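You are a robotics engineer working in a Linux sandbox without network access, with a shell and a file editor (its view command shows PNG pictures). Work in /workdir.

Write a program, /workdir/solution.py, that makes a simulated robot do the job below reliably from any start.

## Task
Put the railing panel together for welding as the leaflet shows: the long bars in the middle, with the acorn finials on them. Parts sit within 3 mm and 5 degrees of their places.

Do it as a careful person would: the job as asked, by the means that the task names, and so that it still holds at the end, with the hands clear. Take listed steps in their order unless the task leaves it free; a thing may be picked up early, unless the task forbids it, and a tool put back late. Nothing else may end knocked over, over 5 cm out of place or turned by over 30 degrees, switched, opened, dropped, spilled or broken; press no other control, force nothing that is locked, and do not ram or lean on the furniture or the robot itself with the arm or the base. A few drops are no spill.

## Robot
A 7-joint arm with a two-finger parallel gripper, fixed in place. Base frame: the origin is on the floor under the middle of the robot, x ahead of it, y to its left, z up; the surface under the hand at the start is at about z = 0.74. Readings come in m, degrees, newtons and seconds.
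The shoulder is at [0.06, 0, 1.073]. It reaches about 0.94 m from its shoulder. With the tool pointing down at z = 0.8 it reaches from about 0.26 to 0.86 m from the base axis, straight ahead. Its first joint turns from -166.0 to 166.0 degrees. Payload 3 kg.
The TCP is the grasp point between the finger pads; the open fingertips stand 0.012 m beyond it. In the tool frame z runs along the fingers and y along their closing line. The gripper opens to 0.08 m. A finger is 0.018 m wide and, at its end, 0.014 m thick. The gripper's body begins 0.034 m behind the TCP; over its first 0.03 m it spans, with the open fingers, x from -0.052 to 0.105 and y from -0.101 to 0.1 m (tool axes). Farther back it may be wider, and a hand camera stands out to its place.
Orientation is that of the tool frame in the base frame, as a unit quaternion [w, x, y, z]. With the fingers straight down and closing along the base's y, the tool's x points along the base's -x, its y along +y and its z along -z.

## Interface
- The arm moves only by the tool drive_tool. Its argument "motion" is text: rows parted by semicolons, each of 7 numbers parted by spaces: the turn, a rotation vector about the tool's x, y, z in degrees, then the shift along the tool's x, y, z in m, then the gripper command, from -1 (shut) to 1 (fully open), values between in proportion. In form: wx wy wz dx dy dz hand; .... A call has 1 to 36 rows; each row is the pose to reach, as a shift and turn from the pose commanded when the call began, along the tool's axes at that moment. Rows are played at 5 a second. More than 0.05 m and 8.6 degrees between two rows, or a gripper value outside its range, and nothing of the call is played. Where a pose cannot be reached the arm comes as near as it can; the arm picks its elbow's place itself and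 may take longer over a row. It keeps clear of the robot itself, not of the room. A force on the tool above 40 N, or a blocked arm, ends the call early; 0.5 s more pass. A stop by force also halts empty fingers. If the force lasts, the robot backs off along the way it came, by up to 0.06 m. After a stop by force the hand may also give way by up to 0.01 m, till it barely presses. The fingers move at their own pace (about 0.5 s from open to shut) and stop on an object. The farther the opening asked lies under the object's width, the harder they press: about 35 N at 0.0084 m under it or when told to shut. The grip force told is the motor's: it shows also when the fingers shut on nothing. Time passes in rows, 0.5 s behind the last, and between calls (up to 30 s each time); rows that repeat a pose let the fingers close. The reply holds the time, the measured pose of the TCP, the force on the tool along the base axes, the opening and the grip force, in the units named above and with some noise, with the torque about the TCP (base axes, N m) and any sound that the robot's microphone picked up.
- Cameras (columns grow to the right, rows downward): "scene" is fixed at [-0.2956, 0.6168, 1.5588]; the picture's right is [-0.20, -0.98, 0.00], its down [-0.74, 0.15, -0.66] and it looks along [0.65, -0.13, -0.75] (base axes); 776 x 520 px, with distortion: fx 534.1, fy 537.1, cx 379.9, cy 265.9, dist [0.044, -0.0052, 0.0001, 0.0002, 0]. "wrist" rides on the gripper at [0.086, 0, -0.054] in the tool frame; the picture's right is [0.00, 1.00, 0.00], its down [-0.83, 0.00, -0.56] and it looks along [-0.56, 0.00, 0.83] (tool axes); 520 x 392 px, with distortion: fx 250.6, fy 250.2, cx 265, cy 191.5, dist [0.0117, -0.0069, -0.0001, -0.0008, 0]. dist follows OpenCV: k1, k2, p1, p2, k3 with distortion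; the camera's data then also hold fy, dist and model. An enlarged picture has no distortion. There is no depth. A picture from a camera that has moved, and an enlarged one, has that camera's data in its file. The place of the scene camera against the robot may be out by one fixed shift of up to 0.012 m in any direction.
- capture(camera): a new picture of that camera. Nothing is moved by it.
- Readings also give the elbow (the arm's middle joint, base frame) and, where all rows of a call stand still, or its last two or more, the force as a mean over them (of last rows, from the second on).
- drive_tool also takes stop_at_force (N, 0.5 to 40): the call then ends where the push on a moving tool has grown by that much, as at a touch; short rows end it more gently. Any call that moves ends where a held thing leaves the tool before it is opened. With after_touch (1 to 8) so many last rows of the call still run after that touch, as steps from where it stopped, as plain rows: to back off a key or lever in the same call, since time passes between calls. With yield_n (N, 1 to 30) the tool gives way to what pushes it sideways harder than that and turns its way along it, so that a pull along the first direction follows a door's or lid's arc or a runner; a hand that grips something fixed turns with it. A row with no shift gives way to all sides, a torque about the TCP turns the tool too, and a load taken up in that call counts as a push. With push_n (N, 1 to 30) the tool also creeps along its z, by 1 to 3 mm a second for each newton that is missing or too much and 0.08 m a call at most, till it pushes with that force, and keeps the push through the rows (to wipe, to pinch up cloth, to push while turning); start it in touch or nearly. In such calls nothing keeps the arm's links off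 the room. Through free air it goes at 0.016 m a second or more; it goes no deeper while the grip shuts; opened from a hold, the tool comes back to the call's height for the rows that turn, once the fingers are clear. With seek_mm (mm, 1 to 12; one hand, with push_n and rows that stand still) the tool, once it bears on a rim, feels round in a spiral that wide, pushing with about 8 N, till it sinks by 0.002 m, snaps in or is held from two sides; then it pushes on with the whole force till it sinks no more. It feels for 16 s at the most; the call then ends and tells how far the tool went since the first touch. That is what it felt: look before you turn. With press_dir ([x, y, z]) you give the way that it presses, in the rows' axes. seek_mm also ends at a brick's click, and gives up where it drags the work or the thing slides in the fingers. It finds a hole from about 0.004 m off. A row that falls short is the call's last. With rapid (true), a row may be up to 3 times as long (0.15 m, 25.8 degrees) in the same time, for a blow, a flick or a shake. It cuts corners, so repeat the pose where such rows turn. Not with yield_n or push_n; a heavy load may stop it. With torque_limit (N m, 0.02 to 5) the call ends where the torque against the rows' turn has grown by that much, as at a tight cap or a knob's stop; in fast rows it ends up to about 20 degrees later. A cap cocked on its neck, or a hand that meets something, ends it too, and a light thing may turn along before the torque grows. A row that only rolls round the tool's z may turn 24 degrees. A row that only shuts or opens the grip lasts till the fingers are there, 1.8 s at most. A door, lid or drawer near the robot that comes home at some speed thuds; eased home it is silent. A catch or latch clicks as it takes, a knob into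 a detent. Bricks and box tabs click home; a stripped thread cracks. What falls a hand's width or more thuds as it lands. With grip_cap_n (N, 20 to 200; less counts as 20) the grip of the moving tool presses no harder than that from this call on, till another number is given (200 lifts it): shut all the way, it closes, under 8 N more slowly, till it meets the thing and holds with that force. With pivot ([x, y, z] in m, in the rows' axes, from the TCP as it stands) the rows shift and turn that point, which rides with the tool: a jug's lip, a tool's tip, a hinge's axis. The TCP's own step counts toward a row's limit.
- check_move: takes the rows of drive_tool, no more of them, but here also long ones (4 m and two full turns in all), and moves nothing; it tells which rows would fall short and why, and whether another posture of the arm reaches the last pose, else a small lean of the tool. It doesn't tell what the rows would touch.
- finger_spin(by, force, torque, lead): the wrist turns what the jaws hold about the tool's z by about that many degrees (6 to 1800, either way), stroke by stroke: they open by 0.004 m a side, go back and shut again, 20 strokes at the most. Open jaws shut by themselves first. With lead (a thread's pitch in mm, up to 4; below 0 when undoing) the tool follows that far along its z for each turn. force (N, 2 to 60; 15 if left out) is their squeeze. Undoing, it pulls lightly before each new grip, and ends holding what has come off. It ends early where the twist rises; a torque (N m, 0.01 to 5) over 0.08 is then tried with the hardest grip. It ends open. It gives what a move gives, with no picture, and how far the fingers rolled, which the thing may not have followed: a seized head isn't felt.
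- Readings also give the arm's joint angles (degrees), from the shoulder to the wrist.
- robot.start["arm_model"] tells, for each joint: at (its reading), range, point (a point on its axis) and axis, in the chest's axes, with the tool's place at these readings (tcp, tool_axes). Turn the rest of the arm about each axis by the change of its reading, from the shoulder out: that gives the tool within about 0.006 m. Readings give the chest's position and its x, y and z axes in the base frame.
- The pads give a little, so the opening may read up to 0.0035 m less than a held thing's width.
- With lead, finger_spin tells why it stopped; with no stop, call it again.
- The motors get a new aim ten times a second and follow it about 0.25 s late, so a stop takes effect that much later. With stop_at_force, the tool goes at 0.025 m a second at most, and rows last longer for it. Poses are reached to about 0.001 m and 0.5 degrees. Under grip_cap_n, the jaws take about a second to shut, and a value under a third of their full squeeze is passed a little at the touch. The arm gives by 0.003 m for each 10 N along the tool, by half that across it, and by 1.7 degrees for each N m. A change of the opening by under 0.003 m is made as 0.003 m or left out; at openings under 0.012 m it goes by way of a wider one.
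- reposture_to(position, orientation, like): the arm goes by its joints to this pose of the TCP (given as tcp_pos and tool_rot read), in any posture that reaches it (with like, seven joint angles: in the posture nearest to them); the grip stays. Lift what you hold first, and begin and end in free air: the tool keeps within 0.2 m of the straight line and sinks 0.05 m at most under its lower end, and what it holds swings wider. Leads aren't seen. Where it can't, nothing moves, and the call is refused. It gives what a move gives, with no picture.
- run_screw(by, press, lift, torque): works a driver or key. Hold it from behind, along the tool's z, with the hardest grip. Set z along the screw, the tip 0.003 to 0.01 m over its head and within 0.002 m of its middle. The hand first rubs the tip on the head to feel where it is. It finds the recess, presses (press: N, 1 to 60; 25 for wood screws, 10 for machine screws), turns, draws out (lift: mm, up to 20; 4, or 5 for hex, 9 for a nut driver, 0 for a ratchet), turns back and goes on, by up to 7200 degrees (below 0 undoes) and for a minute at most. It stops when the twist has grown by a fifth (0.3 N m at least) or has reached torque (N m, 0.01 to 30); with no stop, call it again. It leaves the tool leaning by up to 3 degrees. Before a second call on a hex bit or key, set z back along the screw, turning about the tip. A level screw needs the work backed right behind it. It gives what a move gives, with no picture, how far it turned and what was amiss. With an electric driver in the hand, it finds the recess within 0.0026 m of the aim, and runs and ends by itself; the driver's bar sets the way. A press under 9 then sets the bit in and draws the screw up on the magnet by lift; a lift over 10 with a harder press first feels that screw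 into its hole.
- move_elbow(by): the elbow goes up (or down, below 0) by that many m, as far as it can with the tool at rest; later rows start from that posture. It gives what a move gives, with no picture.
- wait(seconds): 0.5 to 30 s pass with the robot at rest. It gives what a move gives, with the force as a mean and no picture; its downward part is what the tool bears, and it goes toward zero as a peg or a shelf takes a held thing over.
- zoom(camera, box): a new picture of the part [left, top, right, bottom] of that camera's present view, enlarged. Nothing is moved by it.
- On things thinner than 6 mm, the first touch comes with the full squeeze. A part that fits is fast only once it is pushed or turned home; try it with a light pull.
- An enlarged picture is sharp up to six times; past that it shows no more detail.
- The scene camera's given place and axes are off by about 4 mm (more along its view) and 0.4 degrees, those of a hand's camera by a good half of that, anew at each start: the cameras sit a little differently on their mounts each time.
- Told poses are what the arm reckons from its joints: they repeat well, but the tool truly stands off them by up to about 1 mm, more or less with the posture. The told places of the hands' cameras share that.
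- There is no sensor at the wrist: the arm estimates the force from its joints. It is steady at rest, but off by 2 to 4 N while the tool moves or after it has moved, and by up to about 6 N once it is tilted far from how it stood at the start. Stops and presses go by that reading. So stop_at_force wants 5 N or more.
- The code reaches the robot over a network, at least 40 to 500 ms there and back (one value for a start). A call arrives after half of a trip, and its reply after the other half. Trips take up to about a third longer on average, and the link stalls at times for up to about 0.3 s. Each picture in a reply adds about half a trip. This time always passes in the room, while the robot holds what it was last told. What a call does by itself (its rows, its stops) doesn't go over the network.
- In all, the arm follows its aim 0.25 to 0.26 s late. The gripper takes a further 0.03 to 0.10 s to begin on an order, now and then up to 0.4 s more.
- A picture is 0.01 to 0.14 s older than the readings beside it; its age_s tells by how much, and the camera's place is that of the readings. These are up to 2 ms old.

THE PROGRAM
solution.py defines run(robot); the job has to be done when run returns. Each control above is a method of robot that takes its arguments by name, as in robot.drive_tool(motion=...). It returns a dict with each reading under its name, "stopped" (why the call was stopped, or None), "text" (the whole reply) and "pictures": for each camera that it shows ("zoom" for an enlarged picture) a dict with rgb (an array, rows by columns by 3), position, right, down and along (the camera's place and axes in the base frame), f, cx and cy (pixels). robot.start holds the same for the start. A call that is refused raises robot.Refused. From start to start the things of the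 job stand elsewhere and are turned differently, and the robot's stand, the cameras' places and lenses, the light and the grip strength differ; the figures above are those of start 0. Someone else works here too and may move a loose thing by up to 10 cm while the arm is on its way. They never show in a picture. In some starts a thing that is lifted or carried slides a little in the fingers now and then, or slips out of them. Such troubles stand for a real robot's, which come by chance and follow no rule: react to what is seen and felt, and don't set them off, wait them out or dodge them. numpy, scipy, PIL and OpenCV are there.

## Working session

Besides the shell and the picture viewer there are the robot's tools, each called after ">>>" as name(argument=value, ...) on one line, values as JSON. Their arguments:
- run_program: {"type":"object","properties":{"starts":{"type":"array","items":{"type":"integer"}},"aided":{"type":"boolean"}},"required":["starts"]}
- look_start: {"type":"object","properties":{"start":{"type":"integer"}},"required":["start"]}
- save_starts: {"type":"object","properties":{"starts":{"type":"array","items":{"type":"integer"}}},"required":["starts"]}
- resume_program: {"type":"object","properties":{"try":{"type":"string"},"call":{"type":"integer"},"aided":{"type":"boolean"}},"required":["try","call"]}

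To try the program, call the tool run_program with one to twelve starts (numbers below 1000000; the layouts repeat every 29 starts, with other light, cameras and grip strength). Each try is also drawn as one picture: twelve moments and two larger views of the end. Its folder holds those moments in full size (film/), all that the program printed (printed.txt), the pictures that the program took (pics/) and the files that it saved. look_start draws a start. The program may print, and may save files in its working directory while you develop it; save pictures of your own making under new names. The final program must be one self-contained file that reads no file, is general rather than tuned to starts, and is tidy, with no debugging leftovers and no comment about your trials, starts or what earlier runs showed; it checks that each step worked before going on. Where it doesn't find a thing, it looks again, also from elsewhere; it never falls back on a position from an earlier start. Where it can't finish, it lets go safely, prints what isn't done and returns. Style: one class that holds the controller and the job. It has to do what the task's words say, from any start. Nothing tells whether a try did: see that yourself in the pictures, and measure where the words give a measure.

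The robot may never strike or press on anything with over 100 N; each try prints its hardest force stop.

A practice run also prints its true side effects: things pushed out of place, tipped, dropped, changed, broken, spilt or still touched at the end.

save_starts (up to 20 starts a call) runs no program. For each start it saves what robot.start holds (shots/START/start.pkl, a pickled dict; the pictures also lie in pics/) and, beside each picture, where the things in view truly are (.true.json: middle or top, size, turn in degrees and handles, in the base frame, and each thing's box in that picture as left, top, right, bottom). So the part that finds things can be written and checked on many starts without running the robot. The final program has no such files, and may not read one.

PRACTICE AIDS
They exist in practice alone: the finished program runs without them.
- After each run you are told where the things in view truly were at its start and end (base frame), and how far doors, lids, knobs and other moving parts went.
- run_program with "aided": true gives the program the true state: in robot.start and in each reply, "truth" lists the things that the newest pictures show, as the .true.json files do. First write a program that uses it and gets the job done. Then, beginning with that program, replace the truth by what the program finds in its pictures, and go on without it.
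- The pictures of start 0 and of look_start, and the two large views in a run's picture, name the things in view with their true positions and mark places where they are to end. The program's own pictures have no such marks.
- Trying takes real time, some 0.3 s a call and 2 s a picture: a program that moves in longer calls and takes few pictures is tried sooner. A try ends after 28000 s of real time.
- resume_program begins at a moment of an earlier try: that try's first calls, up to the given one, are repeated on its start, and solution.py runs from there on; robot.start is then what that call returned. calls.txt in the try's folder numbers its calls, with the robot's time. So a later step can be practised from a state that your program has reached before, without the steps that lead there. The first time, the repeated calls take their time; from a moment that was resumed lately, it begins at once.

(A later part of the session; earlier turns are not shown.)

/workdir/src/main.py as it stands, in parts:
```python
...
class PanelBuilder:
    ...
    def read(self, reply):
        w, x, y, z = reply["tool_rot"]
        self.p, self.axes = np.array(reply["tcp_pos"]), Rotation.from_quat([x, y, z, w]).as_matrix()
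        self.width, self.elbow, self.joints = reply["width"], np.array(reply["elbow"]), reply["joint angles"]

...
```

```bash
cd /workdir && sed -n 341,680p src/main.py; cat src/rec.py src/tail.py
```

```text
        self.check_panel()

    def measure_load(self, views):
        """Measures how the held part sits in the fingers; false if it cannot be made out."""
        views = [Record(**{**vars(view), "usable": view.frame}) for view in views]
        x, y, z = self.axes.T
        covers, (part,) = [views[0].hand, *self.panel()], self.held()
        best = (None, 0.0)
        for angles, enough in (((0,), 0.75), ((2, 5), 0.58), ((9, 14, 20, 30), 0.58), (range(36, 91, 6), 0.0)):
            for swivel in (turn(y * np.radians(angle)) for angle in np.union1d(angles, np.negative(angles))):
                guess = slide(moved(part, self.p + swivel @ (part.p - self.p), swivel @ part.axes), views, covers, [x, z], 0.008)[0]
                fitted = fit(guess, views, covers, [(x, 0.002), (z, 0.002), (y, 0.001)], [(y, 3), (x, 1), (z, 0.3)], 0.002)
                best = max(best, fitted, key=lambda pair: pair[1])
            if best[1] > enough:
                break
        part, share = best
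        if measured := share > 0.53 and (self.setbacks > 4 or by_its_ends(part, views, covers) is part):
            self.load = moved(part, (part.p - self.p) @ self.axes, self.axes.T @ part.axes)
        return measured

    def locate(self, place, views):
        """Where pictures show a place, going by the base and by the tips of the bars that guide the part."""
        found, shifts = self.refit_base(views, search=not place.guides), []
        for k in place.guides:
            bar = thing(BARS[k], self.base.p + self.base.axes @ [HOLES[k], 0, (BAR_FOOT + BAR_TOPS[k]) / 2])
            covers = [body for body in self.panel() + self.held() if np.linalg.norm(body.p - bar.p) > 0.001]
            tip = slide(tip_of(bar), views, covers, FLAT, 0.004)[0]
            tip, share = fit(tip, views, covers, [(d, 0.003) for d in FLAT] + [(UP, 0.0003)])
            if share > 0.55:
                shifts.append((tip.p - bar.p) * [1, 1, 0])
        if not found and len(shifts) < max(len(place.guides) / 2, 1):
            raise Setback("the base is not where it was")
        seat = self.seat(place)
        return moved(seat, seat.p + np.mean(shifts, axis=0)) if shifts and not (found and place.kind == "ring") else seat

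    def misfit(self, place):
        """By how many tolerances pictures show a part off its place, infinite if they don't show it there; and the part."""
        seat = self.seat(place)
        views = self.examine(seat.p, seat.shape.reach + 0.02, self.base)
        covers = [self.base, *(self.seat(other) for other in self.placed if other is not place)]
        turns = [(UP, 5)] if place.kind in ("ring", "rail") else [(d, 1) for d in FLAT]
        guesses = (seat, slide(seat, views, covers, FLAT, 0.008 if place.kind == "ring" else 0.003)[0])
        part, share = best_of(fit(guess, views, covers, [(d, 0.002) for d in FLAT] + [(UP, 0.001)], turns) for guess in guesses)[0]
        part = by_its_ends(part, views, covers)
        return max(np.linalg.norm(part.p - seat.p) / 0.003, turn_between(part.axes, seat.axes) / 5) if share > 0.45 else np.inf, part

    # Handling

    def pick(self, move):
        """Takes a part, looking at it and at the room around it on the way down."""
        part, others = move.part, self.obstacles(without=move.part)
        p, axes, self.opening = move.pick
        near = neighbours(part.p, others, 0.15)
        just_over = tops([part])[:, 2].max() + 0.007 - lowest(p, axes, finger_boxes(self.opening, self.opening))
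        self.travel(p + 0.075 * UP, axes)
        for next_height in (just_over, 0):
            view = self.look()
            seen, share = refind(part, [view], near, 0.012)
            if share < 0.33 or share + overlap(seen, [view], self.table, [telling(view, self.table, others)]) < 1:
                if self.setbacks < 4:
                    raise Setback(f"the {part.kind} is not where it was")
                seen = part
            if self.setbacks < 2 and by_its_ends(seen, [view], near) is not seen:
                raise Setback(f"the {part.kind} has been shifted")
            if self.setbacks < 2 and places_near(p, 0.07, strange_places([view], self.table, others + [seen], outlined)):
                raise Setback(f"something new lies next to the {part.kind}")
            change = seen.axes @ part.axes.T
            p, axes, part = np.append((seen.p + change @ (p - part.p))[:2], p[2]), change @ axes, seen
            if next_height:
                self.go((p + 0.07 * UP, axes), (p + next_height * UP, axes), step=0.02)
        if not self.feel(p, axes, 9):
            if self.p[2] > p[2] + 0.002:
                raise Setback(f"the hand met something on its way to the {part.kind}")
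            self.rise(0.001)
        self.set_opening(0.0)
        if abs(self.width + 0.0005 - move.grip.width) > 0.0045:
            raise Setback(f"the fingers did not close on the {part.kind}")
        self.loose = [other for other in self.loose if other is not move.part]
        self.load = moved(part, -move.grip.p @ move.grip.axes, move.grip.axes.T)
        self.rise(0.035)

    def way_down(self, goal, lined_up=False):
        """How to let the held part go at a goal, as it sits in the fingers now; None if the hand has no room."""
        grip = hold(-self.load.p @ self.load.axes, self.load.axes.T, self.width + 0.0005, 0)
        points = tops(neighbours(goal.body.p, self.obstacles(), 0.4))
        return plan_release(goal, grip, points, self.floor, 140 if lined_up else 60, self.axes, 0.4 if lined_up else 0.005)[1]

    def way_in(self, place, seat, lined_up=False):
        release = self.way_down(Record(body=seat, fall=place.fall, care=place.care, lift=place.entry + 0.02), lined_up)
        if not release:
            raise Setback(f"the hand has no room to set the {place.kind} in")
        return release

    def beside_panel(self, p, gap):
        """A point to the side of the panel: on the hand's side, unless the table ends there."""
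        across = self.base.axes[:, 1] * np.copysign(gap, (self.p - self.base.p) @ self.base.axes[:, 1])
        return max((p + across, p - across), key=lambda q: min(table_inset(self.table, q), 0.03))

    def line_up(self, place):
        """Brings the held part just over the way into its place; returns how to let it go there.

        The place is measured in the same pictures as the part, unless the part would hide it or the camera look level."""
        lift, seat = UP * (place.entry + 0.02), self.seat(place)
        mouth = seat.p + lift - UP * (np.abs(seat.axes[2]) @ seat.shape.half)
        release = self.way_in(place, seat)
        heading, pitch, _ = attitude(release.axes)
        in_sight = place.kind != "rail" and -32 < pitch < 22
        if place.kind == "rail":
            self.fly(within_reach(self.beside_panel(release.p + lift + 0.08 * UP, 0.14), release.axes), release.axes)
            views = [self.look()]
            if not self.measure_load(views) or abs(self.held()[0].axes[2, 0]) > 0.25:
                raise Setback("the rail hangs askew in the fingers")
            seat = self.locate(place, views)
        elif np.linalg.norm((release.p - self.p)[:2]) > 0.1:
            self.fly(within_reach(self.beside_panel(release.p + lift, 0.09), release.axes), release.axes)
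        if place.kind != "rail" and not in_sight:
            behind = release.p + lift - 0.032 * level(heading)
            self.fly(behind, pointing(heading, pitch if pitch > 15 and posture(behind, release.axes).stretch < 0.71 else 15))
            seat = self.locate(place, [self.look(), self.look(mouth - 0.02 * UP, 0.04)])
        for _ in range(4):
            self.travel(release.p + lift, release.axes)
            views = [self.look()] if place.kind == "rail" else [self.look(), self.look(mouth, 0.04)]
            if not self.measure_load(views):
                raise Setback(f"the {place.kind} sits askew in the fingers")
            if in_sight:
                seat = self.locate(place, views)
            release = self.way_in(place, seat, lined_up=True)
            if np.linalg.norm(release.p + lift - self.p) < 0.008 and turn_between(self.axes, release.axes) < 4:
                return release
        raise Setback(f"the {place.kind} does not hold still in the fingers")

    def insert(self, place):
        """Lowers the held part into its place as far as the hand has room, and lets it go."""
        for aim in self.AIMS:
            release = self.line_up(place)
            p, axes = release.p + self.base.axes @ [*aim, 0] / 1000, release.axes
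            self.go((p + UP * (place.entry + 0.006), axes))
            mouth = self.load.p - axes[2] * (np.abs(place.axes[2]) @ self.load.shape.half)
            miss = (self.p - self.aim[0] + (self.axes - self.aim[1]) @ mouth) * [1, 1, 0]
            self.feel(p - miss + UP * (release.rise or -0.002), axes, 9)
            if place.kind == "rail":
                self.measure_load([self.look()])
            if self.p[2] < p[2] + release.rise + 0.005 and (place.kind != "rail" or abs(self.held()[0].axes[2, 0]) < 0.03):
                self.let_go()
                return
            self.rise(0.01)
        raise Setback(f"the {place.kind} does not go in")

    def let_go(self):
        """Eases the fingers so that they guide the part as it sinks, then opens them and draws them off."""
        self.load, width = None, self.width
        self.set_opening(width + 0.0013)
        self.set_opening(width + GAPE)
        away = UP if abs(self.axes[2, 1]) < 0.3 else -self.axes[:, 2]
        self.go((self.aim[0] + 0.03 * away, self.aim[1]), step=0.012)

    def set_down(self, goal):
        """Puts the held part down on a free spot of the table; false if the hand can't hold it that way."""
        if not (release := self.way_down(goal)):
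            return False
        self.travel(release.p + 0.05 * UP, release.axes)
        view = self.look()
        measured = self.measure_load([view])
        things = [q for q in strange_places([view], self.table, self.obstacles() + self.held(), outlined) if distance(goal.body, q) < 0.04]
        if not things:
            if not (release := self.way_down(goal, lined_up=True)):
                return False
            self.travel(release.p + (0.02 if measured else 0.05) * UP, release.axes)
            self.feel(release.p + UP * (release.rise - 0.0005), release.axes, 7)
            if not measured or self.p[2] < release.p[2] + release.rise + 0.006:
                self.let_go()
                self.loose.append(goal.body)
                return True
        self.fixtures += [thing("unknown", q) for q in things or [goal.body.p]]
        raise Setback(f"the spot for the {self.load.kind} is taken")

    def resting_places(self, part, rests=None, fall=0.003):
        """Goals for each way a part can rest, on a few free spots of the table where it can be taken again; the best spots first."""
        points, goals = tops(self.obstacles(without=part)), []
        spots = [polar(bearing(self.base.p) + a, r, 0) for a in range(-80, 81, 4) for r in np.arange(0.44, 0.7, 0.03)]
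        for rest in rests or steady_rests(part.kind, self.floor):
            drop = max(fall, 0.018 * (part.kind == "sleeve" and stands(rest)))
            for heading in (90, 270, 135, 45, 225, 315, 0, 180)[:1 if stands(rest) else 8]:
                bodies = [moved(rest, rest.p + spot, turn(UP * np.radians(bearing(spot) + heading)) @ rest.axes) for spot in spots]
                rated = [(body, ease - 0.1 * np.linalg.norm(body.p - part.p)) for body in bodies
                         for room, ease in [comfort(body, points, self.base, self.table)] if room > 0.045]
                for rank in range(4):
                    for best, _ in best_of(rated):
                        goals.append((rank, Record(body=best, fall=drop, care=1000, lift=0.05)))
                        rated = [pair for pair in rated if np.linalg.norm(pair[0].p - best.p) > 0.1]
        return [goal for _, goal in sorted(goals, key=lambda pair: pair[0])]

    def put_aside(self):
        """Empties the hand on a free spot of the table: with the part at rest if that can be, else as it hangs.

        Until it has been seen again, the part only counts as something to keep away from."""
        for part in self.held():
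            hanging = moved(part, UP * (self.floor - (part.shape.skin @ part.axes[2]).min()))
            if not any(map(self.set_down, self.resting_places(part) + self.resting_places(part, [hanging], 0.03))):
                raise Setback(f"there is no spot to put the {part.kind} down")
            self.fixtures.append(self.loose.pop())

    def push_clear(self, part):
        """Slides a part that can't be gripped to where it lies more freely; false if there is no way to."""
        if not (push := plan_push(part, self.obstacles(without=part), self.base, self.table)):
            return False
        self.opening = push.opening
        self.travel(push.p + 0.06 * UP, push.axes)
        if self.feel(push.p - push.dip * UP, push.axes, 9) or self.p[2] < push.p[2]:
            self.set_opening(push.squeeze)
            self.play([(np.append(p[:2], self.aim[0][2]), axes) for p, axes in push.path], 0.005, stop_at_force=14)
            self.set_opening(push.opening)
            self.go((self.aim[0] - push.run_up / 2 * unit(push.shift), self.aim[1]))
        self.rise(0.05)
        self.set_opening(0.06)
        self.survey()
        return True

    def carry(self, part, goals):
        """Moves a part to the first of some goals on the table that the hand can bring it to; false if there is none."""
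        for goal in goals:
            if move := plan_move([part], goal, self.obstacles(), self.floor)[1]:
                self.pick(move)
                if not self.set_down(goal):
                    raise Setback(f"the {part.kind} has turned in the fingers")
                return True
        return False

    def restage(self, part, good_for=lambda body: True):
        """Moves a part to a spot that serves the purpose better; false if there is no way to.

        A rail that stands on its edge is let go so far atilt that it falls flat."""
        points = tops(neighbours(part.p, self.obstacles(without=part), 0.4))
        if not any(plan_pick(part, grip, points, self.floor, 60)[1] for grip in HOLDS[part.kind]):
            return False
        if part.kind != "rail" or abs(part.axes[2, 2]) > 0.5:
            return self.carry(part, (goal for goal in self.resting_places(part) if good_for(goal.body)))
        goals = self.resting_places(part, [rolled(standing("rail", self.floor), 55)], 0.015)
        if carried := self.carry(part, sorted(goals, key=lambda goal: plan_move([part], goal, self.obstacles(), self.floor)[0])[:1]):
            self.survey()
        return carried

    def bring_closer(self, part, place):
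        """Moves a part to a spot from which it can go to a place, or else to one from which it can go to such a spot."""
        others = self.obstacles(without=part)

        def direct(body):
            return self.plan_for([body], place, others)[1]

        if self.restage(part, direct):
            return True
        handy = [goal for goal in self.resting_places(part, steady_rests(part.kind, self.floor)[:1])[:8] if direct(goal.body)]
        return self.restage(part, lambda body: any(plan_move([body], goal, others, self.floor)[1] for goal in handy))

    def plan_for(self, parts, place, bodies):
        """The best move of one of the parts to a place, with some of the allowed slide kept in hand; and its cost."""
        goal = Record(body=self.seat(place), fall=max(place.fall - 0.004, 0), care=place.care, lift=place.entry + 0.02)
        return plan_move(parts, goal, bodies, self.floor)

    def make_room(self):
        """Before the bars go up, moves the parts that they would keep the hand from."""
        for part in [part for part in self.loose if "bar" not in part.kind and distance(self.base, part.p) < 0.16]:
            step = max(k for k, place in enumerate(SLOTS) if place.kind == part.kind)
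            later = [*self.fixtures, self.base, *map(self.seat, SLOTS[:step])]
            nearer = moved(part, part.p + 0.008 * level(heading_of(self.base.p - part.p)))
            if not self.plan_for([nearer], SLOTS[step], later)[1]:
                self.restage(part, lambda body: self.plan_for([body], SLOTS[step], later)[1])

    def prepare(self, place):
        """The move that brings a part to a place; a part that lies badly, or another one in its way, is put aside first."""
        if self.setbacks in (2, 5) and place.kind in self.SMALL_PARTS and not any(part.kind == place.kind for part in self.loose):
            self.search_ledges(place.kind)
        for part in [part for part in self.loose if distance(thing("room", self.base.p, self.base.axes, OVER_BASE), tops([part])).min() < 0]:
            if any(part is other for other in self.loose) and not self.restage(part):
                self.push_clear(part)
        for _ in range(6):
            parts = sorted((part for part in self.loose if part.kind == place.kind), key=lambda part: radius_of(part.p))
            if not parts:
                raise Setback(f"no {place.kind} is to be seen")
            if move := self.plan_for(parts, place, self.obstacles())[1]:
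                return move
            if not any(self.bring_closer(part, place) for part in parts):
                in_the_way = [other for part in parts for other in neighbours(part.p, self.loose, 0.06) if other.kind != place.kind]
                if not any(map(self.restage, in_the_way)) and not any(map(self.push_clear, parts)):
                    break
        raise Setback(f"the hand cannot get at the {place.kind}")

    def install(self, place):
        """Brings a part to its place and checks that it sits there; one that sits a little off is set in again."""
        self.unwind()
        if not self.placed:
            self.make_room()
        move = self.prepare(place)
        for _ in range(3):
            self.pick(move)
            self.insert(place)
            self.placed.append(place)
            misfit, part = self.misfit(place)
            if misfit < (0.8 if place.kind == "ring" else 1):
                return
            self.placed.pop()
            if misfit == np.inf:
                raise Setback(f"the {place.kind} is not seen at its place")
            if not (move := self.plan_for([part], place, self.obstacles())[1]):
                break
        if misfit > 1:
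            print(f"Not right: the {place.kind} sits off its place.")
        self.placed.append(place)

    def clear_hand(self):
        """Gets the hand away from where a step failed, and empties it."""
        if not self.load:
            self.set_opening(self.opening or max(self.width + TIGHT_GAPE, 0.03))
        self.rise(0.03)
        self.put_aside()

    def attempt(self, *steps):
        """Takes steps in turn; false if one of them met a setback."""
        try:
            for step in steps:
                step()
        except (Setback, self.robot.Refused) as setback:
            print(f"Setback: {setback}.")
            self.setbacks += 1
            return False
        return True

    def assemble(self):
        while places := self.open_places():
            self.install(places[0])
            self.setbacks = 0

    def build(self):
        """Does the job, starting over with a fresh look after each setback, and leaves the hand empty and clear."""
        done = self.attempt(self.survey, self.assemble)
        while not done and self.setbacks < 8:
            done = self.attempt(self.clear_hand, self.survey, self.assemble)
        any(self.attempt(self.clear_hand, self.withdraw) for _ in range(3))
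        if places := self.open_places():
            print("Not done:", ", ".join(place.kind for place in places))


# ---- development only ----
import pickle, time, traceback
class Recorder:
    def __init__(s, robot):
        s._r = robot; s.start = robot.start; s.Refused = robot.Refused; s.log = []; s.last = robot.start; s.tag = ''; s.truth = {}
        s._keep('start', {}, robot.start)
    def _keep(s, name, k, r):
        pics = {c: {a: b for a, b in p.items() if a != 'rgb'} for c, p in r.get('pictures', {}).items()}
        for c, p in r.get('pictures', {}).items():
            pics[c]['file'] = 'p%03d_%s.png' % (len(s.log), c)
        if 'tcp_pos' in r: s.last = r
        s.log.append(dict(name=name, args=k, tag=s.tag, pics=pics, reply={a: b for a, b in r.items() if a != 'pictures'},
                          tcp=s.last['tcp_pos'], rot=s.last['tool_rot'], width=s.last['width']))
    def __getattr__(s, name):
        f = getattr(s._r, name)
        def call(**k):
            r = f(**k); s._keep(name, k, r); return r
        return call
    def save(s):
        pickle.dump(s.log, open('log.pkl', 'wb'))
def run(robot):
    robot=Recorder(robot)
    import io,contextlib
    buf=io.StringIO();G=globals();t0=time.time()
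    np.set_printoptions(precision=1,suppress=True,linewidth=200)
    def desc(b): return '%s %s z%s h%.0f'%(b.kind,np.round(b.p*1e3,1),np.round(b.axes[:,2],2).tolist(),heading_of(b.axes[:,0]))
    def note(*a): print('[%d %.0fs]'%(len(robot.log)-1,robot.last['time_s']),*a)
    G['note']=note
    def hook(owner,name,before=None,after=None):
        if owner and not hasattr(owner,name): return
        f=getattr(owner,name) if owner else G[name]
        def g(*a,**k):
            old=robot.tag
            if owner and name in TAGS: robot.tag=name
            c=before(*a,**k) if before else None
            try: r=f(*a,**k)
            finally: robot.tag=old
            if after: after(r,c,*a,**k)
            return r
        if owner: setattr(owner,name,g)
        else: G[name]=g
    TAGS=('sweep','calibrate','study','find_bars','pick','line_up','insert','set_down','misfit','clear_hand','push_clear','search_ledges','find_lying','unwind')
    P=PanelBuilder;S=Record(share=None,shares=[],merits=[])
    def keep(r,c,*a,**k): S.share=round(r[1],2);S.shares.append(S.share)
    hook(None,'fit',after=keep)
    hook(None,'identify',after=lambda r,c,*a:S.merits.append(round(r[1],2)))
    hook(P,'search_ledges',before=lambda s,k:S.merits.clear(),after=lambda r,c,s,k:note('ledges',k,[desc(b) for b in s.loose if b.kind==k],len(S.merits),sorted(S.merits)[-4:]))
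    for n in ('sweep','find_bars','clear_hand','insert','unwind'): hook(P,n)
    hook(P,'calibrate',after=lambda r,c,s:note('mount',s.mount*1e3,desc(s.base)))
    def surveyed(r,c,s):
        note('survey', 'cpu %.0f'%time.process_time(),'missing',{k:s.missing(k) for k in HOLDS if s.missing(k)},[b.kind if b.kind!='unknown' else (b.p[:2]*1e3).round().tolist() for b in s.fixtures],desc(s.base))
        print('     ','; '.join('%s%s %.0f %.0f'%(b.kind[:5],'' if (abs(b.axes[2,2])>.9)!=(b.kind=='ring') else '(toppled)',*b.p[:2]*1e3) for b in s.loose))
    hook(P,'survey',after=surveyed)
    hook(P,'study',before=lambda s,p,**k:(S.merits.clear(),list(s.loose+s.fixtures))[1],after=lambda r,c,s,p,**k:note('study',p*1e3,k or '',[desc(b) for b in s.loose+s.fixtures if not any(b is o for o in c)],S.merits))
    hook(P,'install',before=lambda s,p:note('=====',p.kind,round(p.centre[0],3)))
    hook(P,'pick',before=lambda s,m:(S.shares.clear(),note('pick',desc(m.part),'att',attitude(m.pick[1]),'grip',m.grip.p*1e3,'rel',attitude(m.release.axes),m.release.margin,round(m.release.rise,3))),after=lambda r,c,s,m:note('  gripped',s.width,S.shares))
    hook(P,'measure_load',before=lambda s,v:(S.shares.clear(),s.load)[1],after=lambda r,c,s,v:note('  load',(s.load.p-c.p)*1e3,np.degrees(turn_vector(s.load.axes@c.axes.T)),r,max(S.shares)))
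    hook(P,'locate',before=lambda s,*a:(S.shares.clear(),s.base)[1],after=lambda r,c,s,p,v:note('  base',(s.base.p-c.p)*1e3,'%.2f'%wrap(heading_of(s.base.axes[:,0])-heading_of(c.axes[:,0])),'tips',(r.p-s.seat(p).p)*1e3,S.shares))
    hook(P,'line_up',after=lambda r,c,s,p:note('  release',attitude(r.axes),r.margin,round(r.rise,4)))
    hook(P,'feel',after=lambda r,c,s,p,*a:note('  feel',r,(s.p-p)*1e3,robot.last['ft_force']))
    def fitted(r,c,s,p,*a):
        seat=s.seat(p);note('  misfit',p.kind,round(r[0],2),S.shares[-2:],(r[1].p-seat.p)@s.base.axes*1e3,np.degrees(turn_vector(r[1].axes@seat.axes.T))@s.base.axes)
    hook(P,'misfit',after=fitted)
    hook(P,'set_down',before=lambda s,g:note('set down',desc(g.body)))
    def played(r,c,s,*a,**k):
        if not r and 'stop_at_force' not in k: note('  STOP',robot.last['stopped'],robot.last['joint angles'],robot.last['ft_force'])
    hook(P,'play',after=played)
    hook(P,'push_clear',before=lambda s,p:note('push',desc(p)))
    hook(None,'plan_push',after=lambda r,c,*a:note('  plan',r and (r.p*1e3,attitude(r.axes),r.shift*1e3,r.yaw,r.opening,r.squeeze,r.dip)))
    hook(P,'find_lying',before=lambda s,*a:S.shares.clear(),after=lambda r,c,s,k,v:note('lying',k,r and desc(s.loose[-1]),S.shares))
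    hook(P,'withdraw',before=lambda s:note('withdraw',s.joints))
    def looked(r,c,s,*a,**k): robot.log[-1]['world']=dict(mount=s.mount,things=[(b.kind,b.p,b.axes) for b in s.obstacles()],load=s.load and (s.load.kind,s.load.p,s.load.axes),floor=s.floor,white=s.table and s.table.white)
    hook(P,'look',after=looked)
    with contextlib.redirect_stdout(buf):
        try: (G.get('job') or (lambda r:PanelBuilder(r).build()))(robot)
        except Exception: traceback.print_exc(file=buf)
        note('thuds',[(i,l['tag']) for i,l in enumerate(robot.log) if 'thud' in l['reply'].get('text','')])
        note('end real %.0f cpu %.0f'%(time.time()-t0,time.process_time()))
    open('out.txt','w').write(buf.getvalue()); robot.save()
    print('\n'.join(l for l in buf.getvalue().split('\n') if l.startswith(('Setback','Not ')) or 'Error' in l)[-600:])
```

```bash
cd /workdir && cp -r src src_v9 && cat > lint.py <<'EOF'
import ast,sys,re,collections
src=open(sys.argv[1]).read(); tree=ast.parse(src)
names=collections.Counter(n.id for n in ast.walk(tree) if isinstance(n,ast.Name) and isinstance(n.ctx,ast.Load))
attrs=collections.Counter(n.attr for n in ast.walk(tree) if isinstance(n,ast.Attribute) and isinstance(n.ctx,ast.Load))
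defs=collections.Counter()
for n in tree.body:
    if isinstance(n,(ast.FunctionDef,ast.ClassDef)): new=[n.name]
    elif isinstance(n,ast.Assign): new=[m.id for t in n.targets for m in ast.walk(t) if isinstance(m,ast.Name)]
    elif isinstance(n,(ast.Import,ast.ImportFrom)): new=[a.asname or a.name for a in n.names]
    else: new=[]
    for x in new:
        defs[x]+=1
        if not names[x]: print('unused',x)
    if isinstance(n,ast.ClassDef):
        for m in n.body:
            if isinstance(m,ast.FunctionDef) and not attrs[m.name]: print('unused method',m.name)
print('twice',[k for k,v in defs.items() if v>1])
for f in ast.walk(tree):
    if isinstance(f,ast.FunctionDef):
        loads={n.id for n in ast.walk(f) if isinstance(n,ast.Name) and isinstance(n.ctx,ast.Load)}
        stores={n.id for n in ast.walk(f) if isinstance(n,ast.Name) and isinstance(n.ctx,ast.Store)}|{a.arg for a in f.args.args}
        u=stores-loads-{'_','self'}
        if u: print('unused local',f.name,u)
        sh=stores&set(defs)
        if sh: print('shadows',f.name,sh)
kw=collections.Counter(k.arg for n in ast.walk(tree) if isinstance(n,ast.Call) and getattr(n.func,'id','')=='Record' for k in n.keywords)
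print('unread fields',[k for k in kw if k and not attrs[k]])
L=src.split('\n')
for w in (120,125,130,140): print(w,sum(len(l)>w for l in L))
print(len(L),'lines')
EOF
cd src && cat geo.py shapes.py body.py vision.py detect.py plan.py main.py > /tmp/f.py && cd .. && python lint.py /tmp/f.py; cat ed.py; awk 'length>120{print FILENAME":"FNR": "length}' src/{geo,shapes,body,vision,detect,plan,main}.py | wc -l; python -c "import black" ; python -c "import autopep8"; python -c "import yapf"
```

```text
unused least_squares
unused PanelBuilder
unused method __init__
unused method build
twice []
shadows robust_step {'spans'}
unread fields ['slopes', 'offsets', 'weights', 'spans', 'margin', 'release']
120 105
125 60
130 34
140 10
1867 lines
import re
def path(f): return '/workdir/src/'+f+('' if f.endswith('.py') else '.py')
def sub(f,a,b,n=1):
    s=open(path(f)).read(); assert s.count(a)>=1,(f,a); open(path(f),'w').write(s.replace(a,b) if n==0 else s.replace(a,b,n))
def swap(f,name,new,indent=None):
    """replace a def or method by new text"""
    s=open(path(f)).read()
    indent='    ' if '\n    def '+name+'(' in s and '\ndef '+name+'(' not in s else ''
    a=s.index('\n'+indent+'def '+name+'(')+1
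    m=re.search(r'\n\n'+(indent+r'(def |# )' if indent else r'\n\S'),s[a:])
    b=a+m.start()+1 if m else len(s)
    if not new: b+=1 if indent else 2
    open(path(f),'w').write(s[:a]+new.lstrip('\n')+s[b:])
105Traceback (most recent call last):
  File "<string>", line 1, in <module>
    import black
ModuleNotFoundError: No module named 'black'
Traceback (most recent call last):
  File "<string>", line 1, in <module>
    import autopep8
ModuleNotFoundError: No module named 'autopep8'
Traceback (most recent call last):
  File "<string>", line 1, in <module>
    import yapf
ModuleNotFoundError: No module named 'yapf'
```

```bash
cd /workdir && cat > wrap.py <<'EOF'
"""wrap long lines inside brackets with visual indent; AST must not change"""
import ast,io,sys,tokenize
W=120
def points(src):
    toks=list(tokenize.generate_tokens(io.StringIO(src).readline)); stack=[]; out={}
    lam=[]
    for k,t in enumerate(toks):
        row,col=t.start
        if t.type==tokenize.OP and t.string in ')]}': stack.pop()
        prev=toks[k-1]
        if stack and prev.end[0]==row and prev.type not in (tokenize.NL,tokenize.NEWLINE,tokenize.INDENT):
            pen=None
            if t.string=='for': pen=0
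            elif t.string=='if': pen=2
            elif t.string=='else': pen=4
            elif t.string in('and','or'): pen=3
            elif prev.string==',' and t.string not in ')]}': pen=1
            elif t.string in '+-' and t.type==tokenize.OP and prev.end[1]<col and toks[k+1].start[1]>t.end[1]: pen=5
            if pen is not None: out.setdefault(row,[]).append((col,len(stack),pen,stack[-1]))
        if t.type==tokenize.OP and t.string in '([{': stack.append((row,col+1))
    return out
def wrap(src):
    skip=set()
    while True:
        L=src.split('\n'); P=points(src)
        long=[i for i,l in enumerate(L) if len(l)>W and l not in skip]
        if not long: return src,skip
        i=long[0]; l=L[i]
        c=[(depth*10+pen*1.5+(W-col)/25+max(ind-45,0)/4+8*(ind+len(l)-col>W),col,ind) for col,depth,pen,(r,ind) in P.get(i+1,[]) if col<=W+1 and ind<col-8 and ind<=62]
        if not c: skip.add(l); continue
        _,col,ind=min(c)
        L[i:i+1]=[l[:col].rstrip(),' '*ind+l[col:]]
        src='\n'.join(L)
for f in sys.argv[1:]:
    s=open(f).read(); n,skip=wrap(s)
    assert ast.dump(ast.parse(s))==ast.dump(ast.parse(n))
    open(f+'.w','w').write(n)
    for l in skip: print(f,len(l),l)
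EOF
python wrap.py src/{geo,shapes,body,vision,detect,plan,main}.py; for f in geo shapes body vision detect plan main; do diff src/$f.py src/$f.py.w | grep '^>' | cut -c3-; done
```

```text
src/body.py 126     """How far boxes, given as (origin, axes, boxes), can sink till they meet one of the points; below 0 if they must rise."""
src/body.py 121     """The room, in tool axes, that the fingers take between two openings, with a margin on all but their inner faces."""
src/vision.py 124     """An enlarged wrist picture with its camera, the hand in it, and the pixels that the hand and its load leave usable."""
src/vision.py 122     """For each outline point, the offset in pixels to the picture's nearest clear edge, its weight, and if it is in view.
src/vision.py 133     """A part as it is given; but a rail, whose holes all look alike, one hole farther on if the pictures show an end of it there."""
src/vision.py 121     left, middle, right, strength, steps = change[:, :-2], change[:, 1:-1], change[:, 2:], strength[:, 1:-1], steps[2:-2]
src/vision.py 124     """The step that best meets the matches, where each amount is expected within 1 of zero; and the share that it meets."""
src/detect.py 125     """What the pictures' images agree on at a height: up to 0.5 where they are all set, -0.5 where clear, 0 where unseen."""
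src/detect.py 121     """From 0 to 1, how well a body matches what covers the table in and around its picture, among the `clear` pixels."""
src/detect.py 125     """The part, standing, lying or leaning, that best explains the pictures near a place just over a face; and its merit."""
src/detect.py 128     """Places where something unknown stands on the table up to a height: the middles of flat rings, then the clearest first."""
src/detect.py 121     """The light's colour on the white fingers, and for each cell of the plan how far inside the table's edge it lies."""
src/detect.py 152         _, score, _, (column, row) = cv2.minMaxLoc(cv2.filter2D(field[top:top + height, left:left + width], -1, turned, borderType=cv2.BORDER_CONSTANT))
src/detect.py 129     """Where a long thing that rests on the table as `body` does seems to be; with the matches of its footprint and its edges."""
src/plan.py 130     """Shifts and turns of a part on the table, each with the free shares of it that make the part lie better, and their gains."""
src/plan.py 128     If the part is in the hand already, `now` are the tool's axes and `inertia` is the cost of each degree of turn from them."""
src/plan.py 128     """Holds across a part's axis: (height on the axis, cost) pairs, leans of the tool, and distances kept short of the axis."""
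src/plan.py 128     """Holds for a round part on its side, with the hand low and leaning: across it at a station on its axis, or by its ends."""
src/plan.py 124     With it go the bars that guide the part, how far it may slide down them by itself, and what each metre of that costs."""
src/plan.py 141             if clashes(body, others) or distance(body, walls).min() < least_gap or table_inset(table, centre_line(body)).min() < least_inset:
src/main.py 124         """By how many tolerances pictures show a part off its place, infinite if they don't show it there; and the part."""
src/main.py 122         The place is measured in the same pictures as the part, unless the part would hide it or the camera look level."""
src/main.py 133         if carried := self.carry(part, sorted(goals, key=lambda goal: plan_move([part], goal, self.obstacles(), self.floor)[0])[:1]):
src/main.py 121         """Moves a part to the first of some goals on the table that the hand can bring it to; false if there is none."""
src/main.py 121         """Moves a part to a spot from which it can go to a place, or else to one from which it can go to such a spot."""
src/main.py 124         """The move that brings a part to a place; a part that lies badly, or another one in its way, is put aside first."""
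src/main.py 133         """Goals for each way a part can rest, on a few free spots of the table where it can be taken again; the best spots first."""
src/main.py 122         """Rises, swings round the robot over all that is in the way, and ends at a pose or as far above it as is safe."""
src/main.py 132         """Looks whether the part that was under way has got to its place, and whether the rings and finials are still at theirs."""
src/main.py 124         """Goes through poses in free air and comes to rest at the last, where the reckoned aim is trued by the readings."""
src/main.py 130         if self.setbacks in (2, 5) and place.kind in self.SMALL_PARTS and not any(part.kind == place.kind for part in self.loose):
    return Record(solids=[solid], edges=edges, skin=edges[::2, :3], tone=tone, half=size,
                  reach=np.linalg.norm(size[1:]))
    skin = [solid.centre
            + solid.half * np.array(list(itertools.product(*(np.linspace(-1, 1, int(h / 0.004) + 2)
                                                             for h in solid.half))))
    return Record(solids=boxes, edges=np.vstack(edges), skin=np.vstack(skin), tone=tone, half=size,
                  reach=np.linalg.norm(size))
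    "base": block_shape([box([-0.14, -0.02, 0.006], [0.14, 0.02, 0.036], 0.003, 0.008),
                         box([-0.14, -0.06, 0], [-0.1, 0.06, 0.006]),
    "tray": block_shape([box([-0.11, -0.035, 0], [0.11, 0.035, 0.004]),
                         box([-0.11, -0.027, 0.004], [0.11, -0.017, 0.014]),
                side = np.maximum(side, solid.bore
                                  - np.hypot(np.abs(local[..., :1] - HOLES).min(axis=-1), local[..., 1]))
            (arm.wrist, np.column_stack([np.cross(arm.left, arm.forearm), arm.left, arm.forearm]),
             grown(LOWER_ARM, margin))]
    return (pixels >= border).all(axis=-1) & (pixels[..., 0] < width - 1
                                              - border) & (pixels[..., 1] < height - 1 - border)
    grid = step * np.array([g for g in itertools.product(range(-count, count + 1), repeat=2)
                            if np.hypot(*g) <= count + 0.5])
    profiles = [np.mean([sample(view.fields[name], line + k * along) for k in (-1.5, 0, 1.5)], axis=0)
                for name in ("even", "light")]
        return Record(slopes=np.zeros((0, len(motions))), offsets=np.zeros(0), weights=np.zeros(0), spans=np.zeros(0),
                      due=0)
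    slopes = [(pixel_motion(view, points, v + np.cross(w, points - about)) * normals).sum(axis=1)
              for v, w, about in motions]
    slopes, offsets, weights, spans = (np.concatenate([getattr(r, name) for r in rows])
                                       for name in ("slopes", "offsets", "weights", "spans"))
        step, share = robust_step([edge_rows(body, view, others, window * narrowing, motions) for view in views],
                                  amounts)
    view = Record(rgb=picture["rgb"], told=told, f=picture["f"], centre=np.array([picture["cx"], picture["cy"]]),
                  fields={})
    view.usable = view.frame * (1 - cv2.dilate(silhouette(view, [view.hand, *held]).astype(np.uint8),
                                               np.ones((spread, spread))))
    flat = cv2.warpPerspective(image.astype(np.float32), lens @ plane, (CELLS, CELLS),
                               flags=cv2.WARP_INVERSE_MAP | cv2.INTER_LINEAR)
    fingers = [blueness(view)[(view.usable == 0) & (view.rgb.min(axis=2) > 100) & (view.rgb.max(axis=2) < 250)]
               for view in views]
    table.inset = CELL * cv2.distanceTransform(cv2.fillConvexPoly(np.zeros((CELLS, CELLS), np.uint8), hull, 1),
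                                               cv2.DIST_L2, 5)
    return best_of(settle(guess, views, others, 0.003)
                   for guess in (body, slide(body, views, others, FLAT, radius)[0]))[0]
    heights = [(np.max(solid.radii * np.cos(t) - solid.heights * np.sin(t)), t)
               for t in np.radians(np.arange(-6, 6.1, 0.5))]
    poses = [((a + b) / 2, np.cross(along, UP) * np.arcsin((a - b) / length))
             for a, b in itertools.product(lifts, repeat=2) if abs(a - b) < 0.085]
    guesses = [slide(moved(body, body.p + lift * UP, turn(UP * np.radians(swing)) @ turn(tilt) @ body.axes), views,
                     others, FLAT, 0.024)
    return [float(sum((mask * image(view, table)).sum() for view, mask in zip(views, masks)) / area)
            for image in (covered, warm)]
    return any(distance(other, skin, hollow=True).min() < -depth
               for other in neighbours(body.p, others, body.shape.reach))
        body, match = slide(moved(body, body.p + ground, turn(UP * np.radians(heading)) @ body.axes), views, others,
                            FLAT, 0.014)
            guesses += best_of([tried(lying(kind, 0), heading)
                                for heading in range(0, 360 if "finial" in kind else 180, 15)], 2)
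    wall, sector = np.exp(-((np.hypot(rows, columns)
                             - 0.0228) / 0.002) ** 2), np.floor(np.arctan2(rows, columns) / np.pi * 4) % 8
    return [hold(UP * z - back * pointing(0, lean)[:, 2], pointing(0, lean), width,
                 cost + extra + abs(lean) / 15 + back / 0.005)
    return max(0.0025 - lowest(np.zeros(3), axes, finger_boxes(opening, opening)),
               0.003 - lowest(np.zeros(3), axes, PALM))
            p = at * rest.axes[:, 2] * [1, 1, 0] + (least_height(axes, span) + 0.0005
                                                    - rest.p[2]) * (UP - level(heading) / 3)
    "long bar": leaning_holds([(0.076, 0)], 0.016, LEANS[:-1], (0, 0.013))
         + leaning_holds([(0, 0)], 0.016, [90], [0.007]),
    "short bar": leaning_holds([(0.062, 0)], 0.016, LEANS[:-1], (0, 0.013))
         + leaning_holds([(0, 0)], 0.016, [90], [0.007]),
    "ball finial": leaning_holds([(-0.0055, 0), (-0.012, 0.1)], 0.024, LEANS, (0, 0.003, 0.007))
         + lying_holds("ball finial", -0.012, 0.024),
    "acorn finial": leaning_holds([(-0.0065, 0), (-0.013, 0.1)], 0.024, LEANS, (0, 0.003, 0.007))
         + lying_holds("acorn finial", -0.013, 0.024),
            + [face_hold(0.017, 0.015, abs(lean) / 10 + abs(x) / 0.01, x, lean) for x in (0, -0.033, 0.033)
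               for lean in (0, 20, -20)],
    "ring": [*(face_hold(height, 0.02, cost + 50 * abs(x), x) for height, cost in ((0.021, 0), (0.0265, 4), (0.03, 7))
               for x in (0, -0.013, 0.013)),
    if not (0.27 < arm.stretch < LONGEST_STRETCH and spin < 156 and 5 < arm.bend < 135 and arm.twist < 100
            and radius_of(arm.wrist) > 0.19):
            + max(30 - arm.bend, 0) / 10 + 10 * unsteady + arm.twist / 90 + tilt / 25 + (tilt / 35) ** 2
            + 10 * abs(axes[2, 1]))
    skews = [(yaw, turn(UP * np.radians(yaw)), turn([np.radians(roll), 0, 0]), cost)
             for yaw, roll, cost in SKEWS[:1 if upright else None]]
    poses = [(cost, part.p + axes @ grip.p, spin @ axes @ grip.axes @ roll, yaw)
             for axes in alike(part) if abs((axes @ grip.axes)[2, 1]) < 0.15
        return best if best[1] and clear_of(goal.body, *pose, openings[1],
                                            0.002 if now is None else -0.005) else (np.inf, None)
    near_goal, near_parts = around(goal.body.p,
                                   parts[0] if len(parts) == 1 else None), [around(part.p, part) for part in parts]
    ease = np.minimum(rooms, 0.09).mean() + 0.5 * min(distance(base, body.p),
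                                                      0.2) - max(abs(radius_of(body.p) - 0.57) - 0.15, 0)
            gain = comfort(body, points, base,
                           table)[1] - present - t * (0.15 * np.linalg.norm(shift) + abs(yaw) / 2000)
    return Record(p=p, axes=axes, opening=opening, squeeze=opening if squeeze is None else squeeze, run_up=run_up,
                  dip=dip, worth=worth)
    for station, about, pitch, depth in itertools.product(np.linspace(-0.9, 0.9, 7), (0, 180), (0, 25, -25),
                                                          (0.004, 0.001)):
        self.lens = Record(eye=(camera["position"] - self.p) @ self.axes, f=camera["f"],
                           centre=np.array([camera["cx"], camera["cy"]]),
            numbers = [[*np.degrees(turn_vector(axes.T @ a)), *((q - p) @ axes), self.opening / 0.04 - 1]
                       for q, a in batch]
            reply = self.robot.drive_tool(motion="; ".join(" ".join(f"{n:.5f}" for n in row) for row in numbers),
                                          **options)
        frames = [(p, axes,
                   np.vstack([finger_boxes(-2 * margin, widest + 2 * margin, margin) + [[0], [1]] * UP * 0.012,
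                              grown(PALM, margin)]))]
        return sum(place.kind == kind
                   for place in SLOTS) - sum(body.kind == kind for body in self.placed + self.loose + self.held())
            self.fly(within_reach(polar(bearing(q), max(radius_of(q), 0.36), max(self.floor + 0.22, p[2] + 0.14)),
                                  axes), axes)
        base, share = fit(start, views, self.panel()[1:], [(d, 0.001) for d in FLAT] + [(UP, 0.0007)], [(UP, 0.12)],
                          0.005)
        others = [part for part in self.loose
                  if not ("bar" in part.kind and part.axes[2, 2] > 0.9 and distance(rack, part.p) < 0.07)]
        for seed in places_near(p, 0.05,
                                strange_places(views, self.table, self.obstacles())) + [p] * bool(self.missing_bars()):
                part, merit = identify(seed, views, self.table, self.obstacles(),
                                       [*self.SMALL_PARTS, *self.missing_bars()])
        seeds = sorted((p for p in ledges(known) if not taken(p, known)),
                       key=lambda p: np.linalg.norm((p - self.mishap)[:2]))[:150]
            part, merit = best_of(identify(p, views, self.table, known, [kind])
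                                  for p in seeds if np.linalg.norm(p - middle) < 0.05)[0]
                self.fixtures = [body for body in self.fixtures
                                 if body.kind != "unknown" or distance(body, part.p) > 0.05]
                guess = slide(moved(part, self.p + swivel @ (part.p - self.p), swivel @ part.axes), views, covers,
                              [x, z], 0.008)[0]
                fitted = fit(guess, views, covers, [(x, 0.002), (z, 0.002), (y, 0.001)], [(y, 3), (x, 1), (z, 0.3)],
                             0.002)
        return moved(seat, seat.p
                     + np.mean(shifts, axis=0)) if shifts and not (found and place.kind == "ring") else seat
        part, share = best_of(fit(guess, views, covers, [(d, 0.002) for d in FLAT] + [(UP, 0.001)], turns)
                              for guess in guesses)[0]
        return max(np.linalg.norm(part.p - seat.p) / 0.003,
                   turn_between(part.axes, seat.axes) / 5) if share > 0.45 else np.inf, part
            if self.setbacks < 2 and places_near(p, 0.07,
                                                 strange_places([view], self.table, others + [seen], outlined)):
        return plan_release(goal, grip, points, self.floor, 140 if lined_up else 60, self.axes,
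                            0.4 if lined_up else 0.005)[1]
            self.fly(behind, pointing(heading,
                                      pitch if pitch > 15 and posture(behind, release.axes).stretch < 0.71 else 15))
            if self.p[2] < p[2] + release.rise + 0.005 and (place.kind != "rail"
                                                            or abs(self.held()[0].axes[2, 0]) < 0.03):
        things = [q for q in strange_places([view], self.table, self.obstacles() + self.held(), outlined)
                  if distance(goal.body, q) < 0.04]
                bodies = [moved(rest, rest.p + spot, turn(UP * np.radians(bearing(spot) + heading)) @ rest.axes)
                          for spot in spots]
        handy = [goal for goal in self.resting_places(part, steady_rests(part.kind, self.floor)[:1])[:8]
                 if direct(goal.body)]
        for part in [part for part in self.loose
                     if distance(thing("room", self.base.p, self.base.axes, OVER_BASE), tops([part])).min() < 0]:
                in_the_way = [other for part in parts
                              for other in neighbours(part.p, self.loose, 0.06) if other.kind != place.kind]
```

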